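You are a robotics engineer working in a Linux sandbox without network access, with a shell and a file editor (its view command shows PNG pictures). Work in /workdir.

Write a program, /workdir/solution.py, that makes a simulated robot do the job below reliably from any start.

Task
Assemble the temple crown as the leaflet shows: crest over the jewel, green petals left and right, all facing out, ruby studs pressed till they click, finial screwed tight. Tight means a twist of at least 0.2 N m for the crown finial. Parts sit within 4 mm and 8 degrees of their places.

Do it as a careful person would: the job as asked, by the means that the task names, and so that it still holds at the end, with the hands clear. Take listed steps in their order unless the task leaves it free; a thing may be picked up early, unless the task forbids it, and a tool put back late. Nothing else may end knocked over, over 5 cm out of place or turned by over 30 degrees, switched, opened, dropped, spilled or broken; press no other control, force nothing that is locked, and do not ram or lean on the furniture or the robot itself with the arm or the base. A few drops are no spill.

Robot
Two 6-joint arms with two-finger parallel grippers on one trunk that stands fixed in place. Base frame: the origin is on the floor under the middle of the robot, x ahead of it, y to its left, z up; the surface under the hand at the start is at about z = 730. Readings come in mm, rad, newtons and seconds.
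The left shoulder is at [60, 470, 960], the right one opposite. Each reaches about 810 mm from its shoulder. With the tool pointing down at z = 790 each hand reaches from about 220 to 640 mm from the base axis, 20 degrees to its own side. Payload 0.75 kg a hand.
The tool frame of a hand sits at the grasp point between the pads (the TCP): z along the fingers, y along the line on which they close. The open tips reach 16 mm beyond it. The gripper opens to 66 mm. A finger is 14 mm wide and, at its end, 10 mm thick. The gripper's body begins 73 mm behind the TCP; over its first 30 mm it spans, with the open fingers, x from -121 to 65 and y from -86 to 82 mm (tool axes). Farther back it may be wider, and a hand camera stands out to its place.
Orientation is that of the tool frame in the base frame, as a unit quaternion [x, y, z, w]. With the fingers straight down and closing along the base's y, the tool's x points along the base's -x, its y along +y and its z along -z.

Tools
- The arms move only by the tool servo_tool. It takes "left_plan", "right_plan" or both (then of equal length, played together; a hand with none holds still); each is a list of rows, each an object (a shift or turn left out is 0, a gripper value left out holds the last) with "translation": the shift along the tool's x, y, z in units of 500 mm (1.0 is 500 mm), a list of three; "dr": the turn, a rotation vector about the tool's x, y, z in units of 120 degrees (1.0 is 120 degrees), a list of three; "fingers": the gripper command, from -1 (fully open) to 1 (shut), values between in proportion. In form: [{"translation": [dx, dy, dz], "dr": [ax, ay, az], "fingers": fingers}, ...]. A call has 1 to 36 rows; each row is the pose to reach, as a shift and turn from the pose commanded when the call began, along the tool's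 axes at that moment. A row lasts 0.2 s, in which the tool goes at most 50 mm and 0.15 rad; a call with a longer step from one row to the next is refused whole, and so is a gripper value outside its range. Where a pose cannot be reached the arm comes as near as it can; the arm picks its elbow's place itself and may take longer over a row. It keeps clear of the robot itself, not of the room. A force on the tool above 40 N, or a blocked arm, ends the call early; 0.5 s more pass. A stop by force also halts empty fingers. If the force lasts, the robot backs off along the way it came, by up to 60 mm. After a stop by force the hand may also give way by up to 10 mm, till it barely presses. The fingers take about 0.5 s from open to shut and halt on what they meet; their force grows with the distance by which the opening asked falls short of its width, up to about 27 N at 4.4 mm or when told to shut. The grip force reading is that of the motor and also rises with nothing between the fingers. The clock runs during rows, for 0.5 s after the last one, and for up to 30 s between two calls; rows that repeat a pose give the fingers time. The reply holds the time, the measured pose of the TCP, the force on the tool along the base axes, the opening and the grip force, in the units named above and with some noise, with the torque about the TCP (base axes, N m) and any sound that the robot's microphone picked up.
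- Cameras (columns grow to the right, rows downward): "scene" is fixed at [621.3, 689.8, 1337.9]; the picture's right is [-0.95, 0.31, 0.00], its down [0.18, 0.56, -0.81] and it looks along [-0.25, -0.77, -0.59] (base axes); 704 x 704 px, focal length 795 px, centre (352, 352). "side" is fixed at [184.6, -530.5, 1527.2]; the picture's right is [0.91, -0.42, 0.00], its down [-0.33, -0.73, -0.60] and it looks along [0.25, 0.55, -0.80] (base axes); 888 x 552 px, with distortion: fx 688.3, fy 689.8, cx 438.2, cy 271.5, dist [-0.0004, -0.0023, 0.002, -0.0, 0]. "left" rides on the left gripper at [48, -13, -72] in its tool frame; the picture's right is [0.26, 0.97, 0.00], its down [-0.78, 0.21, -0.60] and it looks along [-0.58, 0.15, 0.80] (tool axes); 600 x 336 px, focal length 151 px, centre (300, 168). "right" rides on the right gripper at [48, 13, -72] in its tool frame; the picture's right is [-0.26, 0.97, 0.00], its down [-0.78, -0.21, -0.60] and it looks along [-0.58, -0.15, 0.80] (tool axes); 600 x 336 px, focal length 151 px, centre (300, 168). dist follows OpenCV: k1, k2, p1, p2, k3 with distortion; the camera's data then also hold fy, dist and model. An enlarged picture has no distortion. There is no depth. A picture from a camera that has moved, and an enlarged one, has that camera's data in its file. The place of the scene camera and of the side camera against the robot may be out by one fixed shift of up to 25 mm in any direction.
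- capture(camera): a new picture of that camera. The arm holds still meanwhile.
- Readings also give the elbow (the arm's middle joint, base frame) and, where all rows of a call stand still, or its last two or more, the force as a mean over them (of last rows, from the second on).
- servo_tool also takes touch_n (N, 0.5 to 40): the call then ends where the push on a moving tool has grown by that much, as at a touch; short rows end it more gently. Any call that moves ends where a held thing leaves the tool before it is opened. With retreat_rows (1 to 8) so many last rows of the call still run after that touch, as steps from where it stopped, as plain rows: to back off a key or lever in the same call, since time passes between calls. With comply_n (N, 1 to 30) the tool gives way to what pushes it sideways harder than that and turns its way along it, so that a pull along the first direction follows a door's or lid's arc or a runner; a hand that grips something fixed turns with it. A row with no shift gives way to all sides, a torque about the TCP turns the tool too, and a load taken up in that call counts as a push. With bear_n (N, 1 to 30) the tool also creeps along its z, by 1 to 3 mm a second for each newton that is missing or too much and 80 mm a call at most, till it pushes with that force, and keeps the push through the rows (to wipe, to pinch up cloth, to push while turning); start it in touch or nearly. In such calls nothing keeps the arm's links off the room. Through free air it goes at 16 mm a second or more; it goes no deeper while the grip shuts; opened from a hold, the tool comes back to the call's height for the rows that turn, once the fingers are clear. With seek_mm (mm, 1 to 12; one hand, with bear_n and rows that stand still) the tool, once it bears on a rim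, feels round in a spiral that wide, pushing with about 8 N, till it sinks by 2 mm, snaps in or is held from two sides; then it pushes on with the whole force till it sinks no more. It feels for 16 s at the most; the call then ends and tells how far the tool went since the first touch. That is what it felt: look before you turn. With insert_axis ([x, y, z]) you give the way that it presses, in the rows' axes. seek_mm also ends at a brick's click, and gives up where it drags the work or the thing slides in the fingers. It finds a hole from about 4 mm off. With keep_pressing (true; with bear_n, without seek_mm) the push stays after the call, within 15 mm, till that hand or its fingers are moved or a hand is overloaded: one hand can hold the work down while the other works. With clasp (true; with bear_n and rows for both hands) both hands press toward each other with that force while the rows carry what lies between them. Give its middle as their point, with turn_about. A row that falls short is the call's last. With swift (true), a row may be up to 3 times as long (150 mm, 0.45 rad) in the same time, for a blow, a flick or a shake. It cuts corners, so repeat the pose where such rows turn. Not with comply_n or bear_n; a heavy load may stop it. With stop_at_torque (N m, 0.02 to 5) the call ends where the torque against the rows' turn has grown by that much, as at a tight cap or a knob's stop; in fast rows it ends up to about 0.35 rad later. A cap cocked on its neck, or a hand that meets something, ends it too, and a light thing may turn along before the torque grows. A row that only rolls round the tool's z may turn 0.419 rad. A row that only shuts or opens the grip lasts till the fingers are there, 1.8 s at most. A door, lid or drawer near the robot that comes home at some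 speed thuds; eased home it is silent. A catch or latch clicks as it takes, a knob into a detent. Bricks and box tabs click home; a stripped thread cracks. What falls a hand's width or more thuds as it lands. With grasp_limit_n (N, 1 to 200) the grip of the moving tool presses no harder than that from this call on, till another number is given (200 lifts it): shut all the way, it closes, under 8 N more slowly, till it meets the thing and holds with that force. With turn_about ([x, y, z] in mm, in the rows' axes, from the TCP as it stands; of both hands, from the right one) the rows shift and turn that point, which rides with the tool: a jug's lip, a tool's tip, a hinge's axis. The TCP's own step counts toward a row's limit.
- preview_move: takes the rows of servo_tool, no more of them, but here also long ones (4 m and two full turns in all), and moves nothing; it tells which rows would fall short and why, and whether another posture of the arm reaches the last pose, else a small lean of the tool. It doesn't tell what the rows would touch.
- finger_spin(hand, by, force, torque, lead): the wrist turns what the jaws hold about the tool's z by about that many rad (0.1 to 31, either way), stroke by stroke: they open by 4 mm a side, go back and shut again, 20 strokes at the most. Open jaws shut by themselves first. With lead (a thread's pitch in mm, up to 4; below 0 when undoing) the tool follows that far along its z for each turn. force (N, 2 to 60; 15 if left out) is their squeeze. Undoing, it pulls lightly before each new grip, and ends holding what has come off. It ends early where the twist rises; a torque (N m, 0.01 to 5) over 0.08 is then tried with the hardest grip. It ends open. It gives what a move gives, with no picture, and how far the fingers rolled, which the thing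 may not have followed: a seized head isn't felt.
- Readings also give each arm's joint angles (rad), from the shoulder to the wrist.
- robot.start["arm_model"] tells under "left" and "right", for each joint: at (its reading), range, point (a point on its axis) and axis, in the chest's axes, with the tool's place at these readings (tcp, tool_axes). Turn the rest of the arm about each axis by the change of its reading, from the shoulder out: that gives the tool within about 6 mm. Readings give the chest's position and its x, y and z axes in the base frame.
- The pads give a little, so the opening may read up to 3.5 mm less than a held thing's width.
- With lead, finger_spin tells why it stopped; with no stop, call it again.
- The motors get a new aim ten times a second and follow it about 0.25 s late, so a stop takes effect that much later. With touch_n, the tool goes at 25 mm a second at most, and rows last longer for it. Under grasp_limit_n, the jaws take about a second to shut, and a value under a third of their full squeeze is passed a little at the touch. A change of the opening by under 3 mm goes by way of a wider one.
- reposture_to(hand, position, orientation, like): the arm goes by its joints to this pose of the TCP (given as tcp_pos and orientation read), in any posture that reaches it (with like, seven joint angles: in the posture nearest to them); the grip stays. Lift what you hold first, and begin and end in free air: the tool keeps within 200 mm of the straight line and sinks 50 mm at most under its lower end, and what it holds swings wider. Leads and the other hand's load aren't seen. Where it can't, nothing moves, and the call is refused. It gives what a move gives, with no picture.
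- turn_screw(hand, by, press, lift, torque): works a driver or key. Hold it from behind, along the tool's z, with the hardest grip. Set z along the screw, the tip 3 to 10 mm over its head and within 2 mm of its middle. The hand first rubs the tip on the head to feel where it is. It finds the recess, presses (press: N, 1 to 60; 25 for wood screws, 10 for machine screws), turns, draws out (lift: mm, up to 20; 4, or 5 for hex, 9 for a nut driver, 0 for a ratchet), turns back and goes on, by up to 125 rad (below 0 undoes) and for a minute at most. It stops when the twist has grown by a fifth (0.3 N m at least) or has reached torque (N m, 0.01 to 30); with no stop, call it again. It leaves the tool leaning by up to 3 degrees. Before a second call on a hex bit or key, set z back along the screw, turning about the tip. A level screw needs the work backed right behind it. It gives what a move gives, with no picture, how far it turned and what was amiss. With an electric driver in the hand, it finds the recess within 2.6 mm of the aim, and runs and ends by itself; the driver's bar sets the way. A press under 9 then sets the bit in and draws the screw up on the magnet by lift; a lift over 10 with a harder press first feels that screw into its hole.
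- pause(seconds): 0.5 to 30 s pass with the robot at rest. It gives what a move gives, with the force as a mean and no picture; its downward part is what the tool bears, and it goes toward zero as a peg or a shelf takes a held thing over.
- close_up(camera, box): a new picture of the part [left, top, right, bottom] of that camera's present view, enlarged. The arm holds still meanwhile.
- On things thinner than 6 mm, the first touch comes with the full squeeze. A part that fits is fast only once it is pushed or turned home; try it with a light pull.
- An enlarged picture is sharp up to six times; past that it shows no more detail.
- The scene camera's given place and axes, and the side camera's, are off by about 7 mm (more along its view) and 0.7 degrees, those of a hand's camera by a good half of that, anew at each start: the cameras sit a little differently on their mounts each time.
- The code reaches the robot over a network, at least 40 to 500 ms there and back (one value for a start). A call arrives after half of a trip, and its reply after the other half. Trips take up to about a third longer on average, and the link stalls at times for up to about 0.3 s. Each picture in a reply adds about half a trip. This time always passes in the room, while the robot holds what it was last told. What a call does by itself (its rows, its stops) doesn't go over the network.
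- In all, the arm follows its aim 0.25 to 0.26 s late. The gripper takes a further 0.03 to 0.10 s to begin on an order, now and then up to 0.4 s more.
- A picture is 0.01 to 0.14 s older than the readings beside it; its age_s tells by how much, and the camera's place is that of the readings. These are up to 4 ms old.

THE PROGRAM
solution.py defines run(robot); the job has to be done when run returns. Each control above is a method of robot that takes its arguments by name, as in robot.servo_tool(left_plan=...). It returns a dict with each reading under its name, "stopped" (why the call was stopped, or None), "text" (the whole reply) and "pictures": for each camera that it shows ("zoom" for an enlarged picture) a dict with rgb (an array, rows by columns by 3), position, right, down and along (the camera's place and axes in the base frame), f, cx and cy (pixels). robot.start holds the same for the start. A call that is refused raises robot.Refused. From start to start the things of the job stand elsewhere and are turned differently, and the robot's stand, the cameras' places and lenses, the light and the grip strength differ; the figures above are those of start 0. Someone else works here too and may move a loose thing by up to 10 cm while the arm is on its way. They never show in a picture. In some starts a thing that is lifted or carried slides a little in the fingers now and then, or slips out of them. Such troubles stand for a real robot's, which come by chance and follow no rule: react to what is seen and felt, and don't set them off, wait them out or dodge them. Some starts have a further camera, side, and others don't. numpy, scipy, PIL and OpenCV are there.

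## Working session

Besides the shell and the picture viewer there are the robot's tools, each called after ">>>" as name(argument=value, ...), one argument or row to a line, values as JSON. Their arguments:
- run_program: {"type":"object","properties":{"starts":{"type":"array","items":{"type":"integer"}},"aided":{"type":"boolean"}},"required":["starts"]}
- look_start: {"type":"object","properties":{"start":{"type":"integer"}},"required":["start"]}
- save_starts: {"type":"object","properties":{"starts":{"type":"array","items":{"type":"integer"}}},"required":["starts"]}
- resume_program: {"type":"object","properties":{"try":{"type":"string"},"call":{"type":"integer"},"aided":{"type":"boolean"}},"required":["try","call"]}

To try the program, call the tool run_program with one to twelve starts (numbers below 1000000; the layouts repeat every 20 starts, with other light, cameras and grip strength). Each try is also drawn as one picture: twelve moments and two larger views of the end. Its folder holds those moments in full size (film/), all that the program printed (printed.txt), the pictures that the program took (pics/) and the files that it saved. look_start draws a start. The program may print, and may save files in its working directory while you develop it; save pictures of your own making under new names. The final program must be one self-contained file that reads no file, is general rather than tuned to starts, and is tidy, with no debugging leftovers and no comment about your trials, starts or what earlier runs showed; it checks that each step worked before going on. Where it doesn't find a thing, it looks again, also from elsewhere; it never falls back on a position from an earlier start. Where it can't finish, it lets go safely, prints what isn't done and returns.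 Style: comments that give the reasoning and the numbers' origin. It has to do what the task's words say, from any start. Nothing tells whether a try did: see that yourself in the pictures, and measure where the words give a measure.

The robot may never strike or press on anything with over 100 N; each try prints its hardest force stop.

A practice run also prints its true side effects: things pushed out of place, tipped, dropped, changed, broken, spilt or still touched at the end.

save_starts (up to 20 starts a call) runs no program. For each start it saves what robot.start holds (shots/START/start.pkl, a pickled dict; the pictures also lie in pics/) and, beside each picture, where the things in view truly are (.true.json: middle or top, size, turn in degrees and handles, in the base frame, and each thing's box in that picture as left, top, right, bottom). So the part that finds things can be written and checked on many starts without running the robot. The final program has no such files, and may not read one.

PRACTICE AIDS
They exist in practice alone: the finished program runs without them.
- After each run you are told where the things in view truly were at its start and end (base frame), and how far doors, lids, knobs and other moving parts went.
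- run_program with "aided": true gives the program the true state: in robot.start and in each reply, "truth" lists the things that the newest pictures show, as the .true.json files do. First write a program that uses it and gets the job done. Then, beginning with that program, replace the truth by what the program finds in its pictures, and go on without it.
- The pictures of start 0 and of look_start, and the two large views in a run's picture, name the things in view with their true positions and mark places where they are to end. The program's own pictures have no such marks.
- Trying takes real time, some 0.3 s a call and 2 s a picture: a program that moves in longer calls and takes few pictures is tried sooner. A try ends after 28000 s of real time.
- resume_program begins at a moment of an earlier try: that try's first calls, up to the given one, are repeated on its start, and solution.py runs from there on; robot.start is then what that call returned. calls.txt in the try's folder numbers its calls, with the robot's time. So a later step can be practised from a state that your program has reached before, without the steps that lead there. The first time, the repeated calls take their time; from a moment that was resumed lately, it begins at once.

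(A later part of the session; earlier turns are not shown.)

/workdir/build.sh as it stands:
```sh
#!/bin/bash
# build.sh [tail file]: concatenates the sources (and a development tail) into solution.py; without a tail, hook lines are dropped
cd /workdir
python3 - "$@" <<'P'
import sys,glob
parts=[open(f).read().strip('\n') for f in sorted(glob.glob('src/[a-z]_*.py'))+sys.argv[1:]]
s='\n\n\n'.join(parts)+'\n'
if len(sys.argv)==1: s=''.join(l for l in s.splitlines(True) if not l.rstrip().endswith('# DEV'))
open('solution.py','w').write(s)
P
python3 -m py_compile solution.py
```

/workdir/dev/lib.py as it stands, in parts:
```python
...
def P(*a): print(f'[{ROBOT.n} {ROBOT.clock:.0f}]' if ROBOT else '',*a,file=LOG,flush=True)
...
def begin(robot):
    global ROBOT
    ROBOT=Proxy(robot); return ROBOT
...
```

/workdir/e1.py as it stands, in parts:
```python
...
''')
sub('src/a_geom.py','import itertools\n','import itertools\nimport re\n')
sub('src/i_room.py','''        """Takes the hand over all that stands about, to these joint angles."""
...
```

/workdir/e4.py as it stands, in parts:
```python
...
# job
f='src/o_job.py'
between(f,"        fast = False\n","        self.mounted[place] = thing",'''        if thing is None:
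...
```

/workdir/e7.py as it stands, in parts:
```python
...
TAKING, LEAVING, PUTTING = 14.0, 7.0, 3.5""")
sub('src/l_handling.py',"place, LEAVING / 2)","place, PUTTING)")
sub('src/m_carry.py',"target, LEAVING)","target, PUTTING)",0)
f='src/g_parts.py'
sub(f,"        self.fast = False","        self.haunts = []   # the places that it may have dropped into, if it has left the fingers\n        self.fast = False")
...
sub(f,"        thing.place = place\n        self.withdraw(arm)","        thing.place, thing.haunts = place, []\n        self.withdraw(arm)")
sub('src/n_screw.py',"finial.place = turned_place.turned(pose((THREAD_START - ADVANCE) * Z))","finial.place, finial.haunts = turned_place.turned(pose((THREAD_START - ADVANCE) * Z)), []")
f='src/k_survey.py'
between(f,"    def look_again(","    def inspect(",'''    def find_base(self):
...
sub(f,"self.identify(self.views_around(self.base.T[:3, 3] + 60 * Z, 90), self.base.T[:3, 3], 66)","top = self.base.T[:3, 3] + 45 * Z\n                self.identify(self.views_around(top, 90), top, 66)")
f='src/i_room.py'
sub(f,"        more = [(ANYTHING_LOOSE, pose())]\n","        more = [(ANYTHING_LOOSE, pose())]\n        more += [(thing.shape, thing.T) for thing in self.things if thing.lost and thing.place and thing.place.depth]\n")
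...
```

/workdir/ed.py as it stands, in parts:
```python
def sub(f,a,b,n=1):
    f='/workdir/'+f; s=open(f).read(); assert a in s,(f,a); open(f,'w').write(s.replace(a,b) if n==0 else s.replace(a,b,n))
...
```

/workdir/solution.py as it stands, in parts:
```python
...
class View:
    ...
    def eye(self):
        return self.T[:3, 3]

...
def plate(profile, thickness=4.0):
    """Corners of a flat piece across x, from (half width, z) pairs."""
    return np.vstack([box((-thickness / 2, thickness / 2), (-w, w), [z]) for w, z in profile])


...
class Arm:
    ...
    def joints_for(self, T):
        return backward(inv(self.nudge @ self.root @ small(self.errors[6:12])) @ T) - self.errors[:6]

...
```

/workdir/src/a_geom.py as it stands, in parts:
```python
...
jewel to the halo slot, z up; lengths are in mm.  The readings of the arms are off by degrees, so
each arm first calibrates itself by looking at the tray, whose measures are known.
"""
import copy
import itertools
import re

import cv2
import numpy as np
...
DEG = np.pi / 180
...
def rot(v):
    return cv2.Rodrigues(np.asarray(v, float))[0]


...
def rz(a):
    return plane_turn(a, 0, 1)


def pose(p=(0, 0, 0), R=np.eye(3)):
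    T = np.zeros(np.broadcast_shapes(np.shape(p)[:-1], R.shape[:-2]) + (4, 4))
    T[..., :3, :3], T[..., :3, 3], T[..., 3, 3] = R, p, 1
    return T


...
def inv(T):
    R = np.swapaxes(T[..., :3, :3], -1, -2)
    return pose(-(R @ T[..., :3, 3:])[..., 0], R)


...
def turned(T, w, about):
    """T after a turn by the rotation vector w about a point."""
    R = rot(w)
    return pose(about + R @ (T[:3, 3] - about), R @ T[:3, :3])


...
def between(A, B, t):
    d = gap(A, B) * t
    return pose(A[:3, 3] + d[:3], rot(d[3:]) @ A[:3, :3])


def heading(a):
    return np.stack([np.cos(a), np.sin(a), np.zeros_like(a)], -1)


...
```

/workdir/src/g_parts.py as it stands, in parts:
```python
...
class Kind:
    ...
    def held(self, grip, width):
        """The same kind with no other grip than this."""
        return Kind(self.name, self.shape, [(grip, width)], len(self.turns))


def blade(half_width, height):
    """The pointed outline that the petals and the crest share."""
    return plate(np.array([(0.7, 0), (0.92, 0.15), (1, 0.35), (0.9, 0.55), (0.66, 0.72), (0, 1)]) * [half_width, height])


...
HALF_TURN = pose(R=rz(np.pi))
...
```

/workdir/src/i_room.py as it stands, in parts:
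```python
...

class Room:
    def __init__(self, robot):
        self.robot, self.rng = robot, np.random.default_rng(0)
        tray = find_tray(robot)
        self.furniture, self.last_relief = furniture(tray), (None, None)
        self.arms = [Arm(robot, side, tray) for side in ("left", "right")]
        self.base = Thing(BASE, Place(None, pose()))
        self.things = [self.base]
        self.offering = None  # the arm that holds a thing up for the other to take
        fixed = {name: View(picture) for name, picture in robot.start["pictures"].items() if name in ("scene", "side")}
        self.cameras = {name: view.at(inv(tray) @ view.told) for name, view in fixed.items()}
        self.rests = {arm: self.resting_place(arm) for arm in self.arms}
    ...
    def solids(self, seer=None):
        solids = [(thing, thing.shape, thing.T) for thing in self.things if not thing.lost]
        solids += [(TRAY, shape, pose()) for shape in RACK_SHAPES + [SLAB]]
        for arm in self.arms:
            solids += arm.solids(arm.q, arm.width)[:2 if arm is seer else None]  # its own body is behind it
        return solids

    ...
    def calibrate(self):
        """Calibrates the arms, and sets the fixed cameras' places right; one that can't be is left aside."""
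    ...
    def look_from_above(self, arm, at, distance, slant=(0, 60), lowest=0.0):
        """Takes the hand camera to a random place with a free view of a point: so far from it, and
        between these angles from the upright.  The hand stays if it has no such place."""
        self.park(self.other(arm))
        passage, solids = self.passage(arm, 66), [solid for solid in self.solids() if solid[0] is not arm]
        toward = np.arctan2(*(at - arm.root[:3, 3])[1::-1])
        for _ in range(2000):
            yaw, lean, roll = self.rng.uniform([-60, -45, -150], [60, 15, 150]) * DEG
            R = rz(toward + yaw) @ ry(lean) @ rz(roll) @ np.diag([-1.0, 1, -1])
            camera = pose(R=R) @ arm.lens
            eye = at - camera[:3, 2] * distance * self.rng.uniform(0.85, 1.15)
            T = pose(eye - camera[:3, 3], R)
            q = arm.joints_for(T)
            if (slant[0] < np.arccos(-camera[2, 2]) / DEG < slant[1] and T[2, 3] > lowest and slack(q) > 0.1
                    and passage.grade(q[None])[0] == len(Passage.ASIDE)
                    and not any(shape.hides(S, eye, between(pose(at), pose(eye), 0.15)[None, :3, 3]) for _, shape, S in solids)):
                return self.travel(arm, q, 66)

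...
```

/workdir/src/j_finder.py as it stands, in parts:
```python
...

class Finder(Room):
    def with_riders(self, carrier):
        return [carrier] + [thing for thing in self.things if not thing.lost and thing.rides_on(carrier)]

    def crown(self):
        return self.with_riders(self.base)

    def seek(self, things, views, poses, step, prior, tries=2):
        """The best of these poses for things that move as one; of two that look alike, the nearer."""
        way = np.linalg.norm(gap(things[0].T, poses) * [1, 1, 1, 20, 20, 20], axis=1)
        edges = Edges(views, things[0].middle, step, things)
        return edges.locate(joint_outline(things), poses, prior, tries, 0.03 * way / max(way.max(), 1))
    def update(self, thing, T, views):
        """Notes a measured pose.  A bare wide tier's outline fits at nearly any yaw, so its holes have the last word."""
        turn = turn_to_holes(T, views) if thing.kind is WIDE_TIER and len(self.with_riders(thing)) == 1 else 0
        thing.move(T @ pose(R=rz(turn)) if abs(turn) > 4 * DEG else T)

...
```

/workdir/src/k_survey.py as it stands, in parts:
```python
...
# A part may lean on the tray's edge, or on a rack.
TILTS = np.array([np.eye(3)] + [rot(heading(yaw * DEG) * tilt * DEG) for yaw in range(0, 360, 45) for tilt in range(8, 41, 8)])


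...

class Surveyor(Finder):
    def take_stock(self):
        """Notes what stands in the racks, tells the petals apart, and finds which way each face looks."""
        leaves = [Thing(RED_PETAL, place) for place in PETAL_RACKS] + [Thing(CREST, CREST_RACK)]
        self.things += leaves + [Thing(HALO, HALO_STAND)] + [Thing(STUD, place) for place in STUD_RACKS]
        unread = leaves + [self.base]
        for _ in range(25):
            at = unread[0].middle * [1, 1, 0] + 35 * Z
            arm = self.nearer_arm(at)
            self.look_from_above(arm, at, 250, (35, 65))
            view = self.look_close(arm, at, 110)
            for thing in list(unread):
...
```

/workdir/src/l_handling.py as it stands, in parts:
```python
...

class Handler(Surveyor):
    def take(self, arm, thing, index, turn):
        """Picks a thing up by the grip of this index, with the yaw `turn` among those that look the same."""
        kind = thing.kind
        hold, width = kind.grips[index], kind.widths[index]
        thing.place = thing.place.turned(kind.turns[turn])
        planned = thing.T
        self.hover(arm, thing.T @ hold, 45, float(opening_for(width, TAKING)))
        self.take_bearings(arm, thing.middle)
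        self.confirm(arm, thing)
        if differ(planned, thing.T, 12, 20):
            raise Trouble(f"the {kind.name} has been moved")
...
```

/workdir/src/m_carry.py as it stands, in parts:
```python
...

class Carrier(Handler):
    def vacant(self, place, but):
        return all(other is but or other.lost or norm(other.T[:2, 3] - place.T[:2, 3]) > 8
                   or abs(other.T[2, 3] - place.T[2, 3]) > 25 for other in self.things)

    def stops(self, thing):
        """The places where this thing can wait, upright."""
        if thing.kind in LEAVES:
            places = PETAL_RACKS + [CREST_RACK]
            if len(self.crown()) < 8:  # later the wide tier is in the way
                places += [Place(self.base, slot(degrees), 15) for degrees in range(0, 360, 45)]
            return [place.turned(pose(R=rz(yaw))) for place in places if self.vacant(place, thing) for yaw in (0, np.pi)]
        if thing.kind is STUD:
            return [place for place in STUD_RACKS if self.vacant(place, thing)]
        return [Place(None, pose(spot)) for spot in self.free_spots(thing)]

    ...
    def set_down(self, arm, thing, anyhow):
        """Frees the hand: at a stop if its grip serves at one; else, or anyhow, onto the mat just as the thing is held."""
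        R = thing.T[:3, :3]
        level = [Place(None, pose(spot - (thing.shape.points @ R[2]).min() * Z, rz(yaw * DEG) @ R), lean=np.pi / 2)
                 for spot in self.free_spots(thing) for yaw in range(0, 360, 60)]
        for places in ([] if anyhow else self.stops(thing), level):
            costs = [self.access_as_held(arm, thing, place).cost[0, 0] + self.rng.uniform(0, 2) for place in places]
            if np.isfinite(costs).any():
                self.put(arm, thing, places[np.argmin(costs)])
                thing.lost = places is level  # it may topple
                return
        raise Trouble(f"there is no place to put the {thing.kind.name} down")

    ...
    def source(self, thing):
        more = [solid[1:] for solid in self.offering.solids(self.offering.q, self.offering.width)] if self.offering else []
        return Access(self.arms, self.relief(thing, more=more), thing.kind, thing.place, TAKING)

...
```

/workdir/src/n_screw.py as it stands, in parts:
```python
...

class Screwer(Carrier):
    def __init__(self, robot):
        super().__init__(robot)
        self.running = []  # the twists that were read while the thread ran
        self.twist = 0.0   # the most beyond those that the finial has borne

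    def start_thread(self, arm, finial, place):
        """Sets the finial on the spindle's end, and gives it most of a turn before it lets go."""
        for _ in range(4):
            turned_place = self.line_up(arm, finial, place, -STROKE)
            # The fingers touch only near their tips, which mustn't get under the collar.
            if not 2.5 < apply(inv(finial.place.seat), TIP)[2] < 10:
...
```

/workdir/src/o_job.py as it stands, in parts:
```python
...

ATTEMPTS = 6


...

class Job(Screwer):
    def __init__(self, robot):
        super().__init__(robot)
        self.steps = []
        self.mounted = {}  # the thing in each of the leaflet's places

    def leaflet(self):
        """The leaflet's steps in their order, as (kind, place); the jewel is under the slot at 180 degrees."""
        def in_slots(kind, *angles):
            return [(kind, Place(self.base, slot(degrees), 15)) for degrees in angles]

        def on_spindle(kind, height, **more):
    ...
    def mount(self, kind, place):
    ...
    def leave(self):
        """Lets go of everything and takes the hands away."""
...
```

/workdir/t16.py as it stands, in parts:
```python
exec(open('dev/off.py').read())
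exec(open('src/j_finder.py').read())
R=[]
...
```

```bash
cd /workdir && python3 - <<'E'
from ed import *
sub('src/g_parts.py','''    return plate(np.array([(0.7, 0), (0.92, 0.15), (1, 0.35), (0.9, 0.55), (0.66, 0.72), (0, 1)]) * [half_width, height])''',
'''    profile = np.array([(0.7, 0), (0.92, 0.15), (1, 0.35), (0.9, 0.55), (0.66, 0.72), (0, 1)])
    return plate(profile * [half_width, height])''')
sub('src/i_room.py','''            q = arm.joints_for(T)
            if (slant''','''            q, before = arm.joints_for(T), np.array([at + 0.15 * (eye - at)])
            if (slant''')
sub('src/i_room.py','between(pose(at), pose(eye), 0.15)[None, :3, 3])','before)')
sub('src/j_finder.py',"Notes a measured pose.  A bare wide tier's outline fits at nearly any yaw, so its holes have the last word.","Notes a measured pose.  A bare wide tier's outline fits at nearly any yaw, so its holes settle that.")
sub('src/k_survey.py','''TILTS = np.array([np.eye(3)] + [rot(heading(yaw * DEG) * tilt * DEG) for yaw in range(0, 360, 45) for tilt in range(8, 41, 8)])''',
'''TILTS = np.array([np.eye(3)] + [rot(heading(yaw * DEG) * tilt * DEG)
                                for yaw in range(0, 360, 45) for tilt in range(8, 41, 8)])''')
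sub('src/m_carry.py','''            return [place.turned(pose(R=rz(yaw))) for place in places if self.vacant(place, thing) for yaw in (0, np.pi)]''',
'''            return [place.turned(turn) for place in places if self.vacant(place, thing) for turn in (pose(), HALF_TURN)]''')
sub('src/m_carry.py','"""Frees the hand: at a stop if its grip serves at one; else, or anyhow, onto the mat just as the thing is held."""','"""Frees the hand at a stop if its grip serves at one; else, or anyhow, on the mat as the thing is held."""')
sub('src/m_carry.py','''        more = [solid[1:] for solid in self.offering.solids(self.offering.q, self.offering.width)] if self.offering else []
''','''        giver = self.offering
        more = [solid[1:] for solid in giver.solids(giver.q, giver.width)] if giver else []
''')
sub('src/a_geom.py','''each arm first calibrates itself by looking at the tray, whose measures are known.
"""''','''each arm first calibrates itself by looking at the tray, whose measures are known.

Parts are found and measured by fitting the outlines of their models to the pictures.  Each one is
looked at before it is taken, in the fingers just over its place, and again once it is let go.  A
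check that fails raises Trouble; then the hands are freed, what is missing is sought, and the step
is tried anew.
"""''')
sub('src/i_room.py','class Room:\n','class Room:\n    """What is where, and how to get a hand or a camera\'s view there."""\n\n')
sub('src/j_finder.py','class Finder(Room):\n','class Finder(Room):\n    """Keeps the poses of the things true to the pictures."""\n\n')
sub('src/k_survey.py','class Surveyor(Finder):\n','class Surveyor(Finder):\n    """Looks for the things at the outset, and whenever one has been moved or has dropped."""\n\n')
sub('src/l_handling.py','class Handler(Surveyor):\n','class Handler(Surveyor):\n    """Takes one thing, and puts it into one place."""\n\n')
sub('src/m_carry.py','class Carrier(Handler):\n','class Carrier(Handler):\n    """Chooses the arm, the grip and the stops for each part."""\n\n')
sub('src/n_screw.py','class Screwer(Carrier):\n','class Screwer(Carrier):\n    """Starts the finial on its thread and screws it tight."""\n\n')
sub('src/o_job.py','class Job(Screwer):\n','class Job(Screwer):\n    """Goes through the leaflet."""\n\n')
sub('src/o_job.py','ATTEMPTS = 6\n','ATTEMPTS = 6  # at each step: enough for a part that is moved and drops as well\n')
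E
./build.sh; awk 'length>120{print FILENAME": "FNR": "$0}' src/*.py; grep -n "DEV\|print(" solution.py; grep -n -i "trial\|start [0-9]\|run [0-9]\|earlier" solution.py; wc solution.py; python3 -m pyflakes solution.py 2>&1 | head
cat > dev/x13.py <<'E'
@guarded
def run(robot):
    r=begin(robot); job=Job(r); P('tray',inv(job.arms[0].root@inv(pose(job.arms[0].shoulder)))[:3,3])
    job.calibrate(); P(list(job.cameras),[len(a.sightings) for a in job.arms]); job.take_stock(); job.steps=job.leaflet()
    job.mount(*job.steps[0]); job.leave(); P('ok')
E
./build.sh dev/lib.py dev/hooks.py dev/x13.py
```

```text
2351:                print(f"Trouble with the {kind.name}: {trouble}.")
2387:                print(f"Trouble in leaving: {trouble}.")
2395:        print(f"The crown is assembled: its studs have clicked, and its finial has borne {job.twist:.2f} N m.")
2398:        print(f"Not finished: {trouble}.  Still to be put on: {', '.join(undone)}.")
856:                trial = waiting | (np.arange(6) == joint)
857:                other = np.linalg.lstsq(levers * ~trial, levers @ wanted, rcond=1e-3)[0] * ~trial
859:                    waiting, step = trial, other
  2400  15005 118201 solution.py
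python3.13: No module named pyflakes
```

>>> run_program(
  starts=[3],
  aided=true,
)

```text
start 3: the program ran to its end; ended at 471 s after 223 calls; force stops 0; side effects: none; picture: runs/025_start3/film.png
truly, at the start (base frame, mm): red petal middle [292.0, -126.0, 780.0], turned -90.0 degrees; green petal middle [292.0, -196.0, 780.0], turned -90.0 degrees; red petal middle [292.0, -266.0, 780.0], turned -90.0 degrees; red petal middle [362.0, -126.0, 780.0], turned -90.0 degrees; red petal middle [362.0, -196.0, 780.0], turned -90.0 degrees; green petal middle [362.0, -266.0, 780.0], turned -90.0 degrees; gold crest middle [442.0, -136.0, 791.0], turned -90.0 degrees; halo middle [517.0, -251.0, 828.0], turned -90.0 degrees; wide tier middle [314.0, 192.0, 773.0], turned -61.0 degrees; round tier middle [467.0, 379.0, 761.0], turned -24.0 degrees; beaded ring middle [549.0, 115.0, 751.0], turned -91.0 degrees; small tier middle [562.0, -84.0, 758.0], turned -60.0 degrees; ruby stud middle [472.0, 74.0, 760.0], turned -90.0 degrees; ruby stud middle [472.0, 24.0, 760.0], turned -90.0 degrees; ruby stud middle [472.0, -26.0, 760.0], turned -90.0 degrees; ruby stud middle [522.0, 74.0, 760.0], turned -90.0 degrees
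truly, at the end (base frame, mm): red petal middle [292.0, -126.0, 780.0], turned -90.0 degrees; green petal middle [292.0, -196.0, 780.0], turned -90.0 degrees; red petal middle [292.0, -266.0, 780.0], turned -90.0 degrees; red petal middle [362.0, -126.0, 780.0], turned -90.0 degrees; red petal middle [362.0, -196.0, 780.0], turned -90.0 degrees; green petal middle [362.0, -266.0, 780.0], turned -90.0 degrees; gold crest middle [289.0, 25.0, 807.0], turned -90.0 degrees; halo middle [517.0, -251.0, 828.0], turned -90.0 degrees; wide tier middle [314.0, 192.0, 773.0], turned -61.0 degrees; round tier middle [467.0, 379.0, 761.0], turned -24.0 degrees; beaded ring middle [549.0, 115.0, 751.0], turned -91.0 degrees; small tier middle [562.0, -84.0, 758.0], turned -60.0 degrees; ruby stud middle [472.0, 74.0, 760.0], turned -90.0 degrees; ruby stud middle [472.0, 24.0, 760.0], turned -90.0 degrees; ruby stud middle [472.0, -26.0, 760.0], turned -90.0 degrees; ruby stud middle [522.0, 74.0, 760.0], turned -90.0 degrees
```

```bash
cd /workdir && cut -c1-170 runs/025_start3/log.txt | head -60; ./build.sh && cp solution.py clean_v1.py && grep -c DEV solution.py
```

```text
[1 0] tray [345.6  14.2 745. ]
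[38 71] ['scene', 'side'] [5, 5]
[95 203] identify [209.5  87.5   0. ] 4 beaded^:549/0.84 smallv:203/0.30 small^:183/0.30 roundv:152/0.25
[102 235] identify [187. 155.   0.] 4 finial^:723/0.65 finialv:194/0.20 small^:103/0.19 smallv:118/0.18
[108 251] identify [132. 340.   0.] 4 round^:730/0.86 roundv:534/0.67 smallv:215/0.33 small^:173/0.28
[112 265] identify [  9.5 185.    0. ] 2 wide^:711/0.85 small^:146/0.47 smallv:121/0.36
[126 309] identify [ 12. 140.   0.] 2 smallv:59/0.20 small^:39/0.15
[132 322] identify [ 17.  182.5   0. ] 4 smallv:150/0.23 small^:65/0.13
[141 348] identify [ 229.5 -305.     0. ] 4 small^:53/0.11 smallv:47/0.10
[148 374] identify [-110.5   97.5    0. ] 2 small^:30/0.10 smallv:18/0.06
[157 390] identify [ 214.5 -127.5    0. ] 4 small^:494/0.80 smallv:404/0.63
[157 390] == crest [ 100. -160.   20.] -> [-52.   0.  36.] R 2.2 lean -23
[160 397]   verdict crest 194 0.92
[163 399]   verdict crest 208 0.92
[167 402]   descend [-1.3 -0.6 25.3] -> [0.5 0.1 0.8] in 4 turn [ 0.6 -0.5  0.2]
[168 404]   grip 0 w 2.8 f 30.4 moved [ 0.3  0.7 -0.2]
[179 414]   fit base 3 v 1124 0.84 [0.1 0.4 0.1] [ 0.1 -0.   0. ]
[185 423]   descend [-0.4 -0.5 28.8] -> [ 0.5  0.4 16.8] in 6 turn [-0.6  0.1 -0.9]
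[189 426]   sink to 11 False [ 0.8  1.  11.7] in 4 F [0.1, -1.5, 6.3]
[190 427]    nudge 5 [-1.6 -4.2  4.2] F [0.4, 0.8, 1.6] w 2.8
[205 447]   fit base 3 v 1103 0.84 [-1.2  0.5  0.1] [ 0.1  0.  -0.2]
[210 455]   descend [-0.  -2.7 29. ] -> [ 0.5  0.3 17.1] in 5 turn [-0.1 -0.9  0.1]
[213 457]   sink to 11 True [ 0.1 -0.5 11.2] in 3 F [0.7, 1.0, 2.3]
[214 458]   sink to 1 True [ 0.2 -0.4 -0.2] in 1 F [0.2, 0.5, 2.2]
[215 459]    press 3 [ 0.4 -0.4 -0.3] F [1.7, 1.4, 7.6] w 2.8
[217 461]   grip 11.8 w 11.9 f 0.0 moved [-0.7  0.4  0.1]
[222 464]   fit base 3 v 1531 0.79 [-0.1 -0.1 -0. ] [-0.  -0.   0.3]
[222 464]   verdict crest 487 0.9
[223 471] ok
0
```

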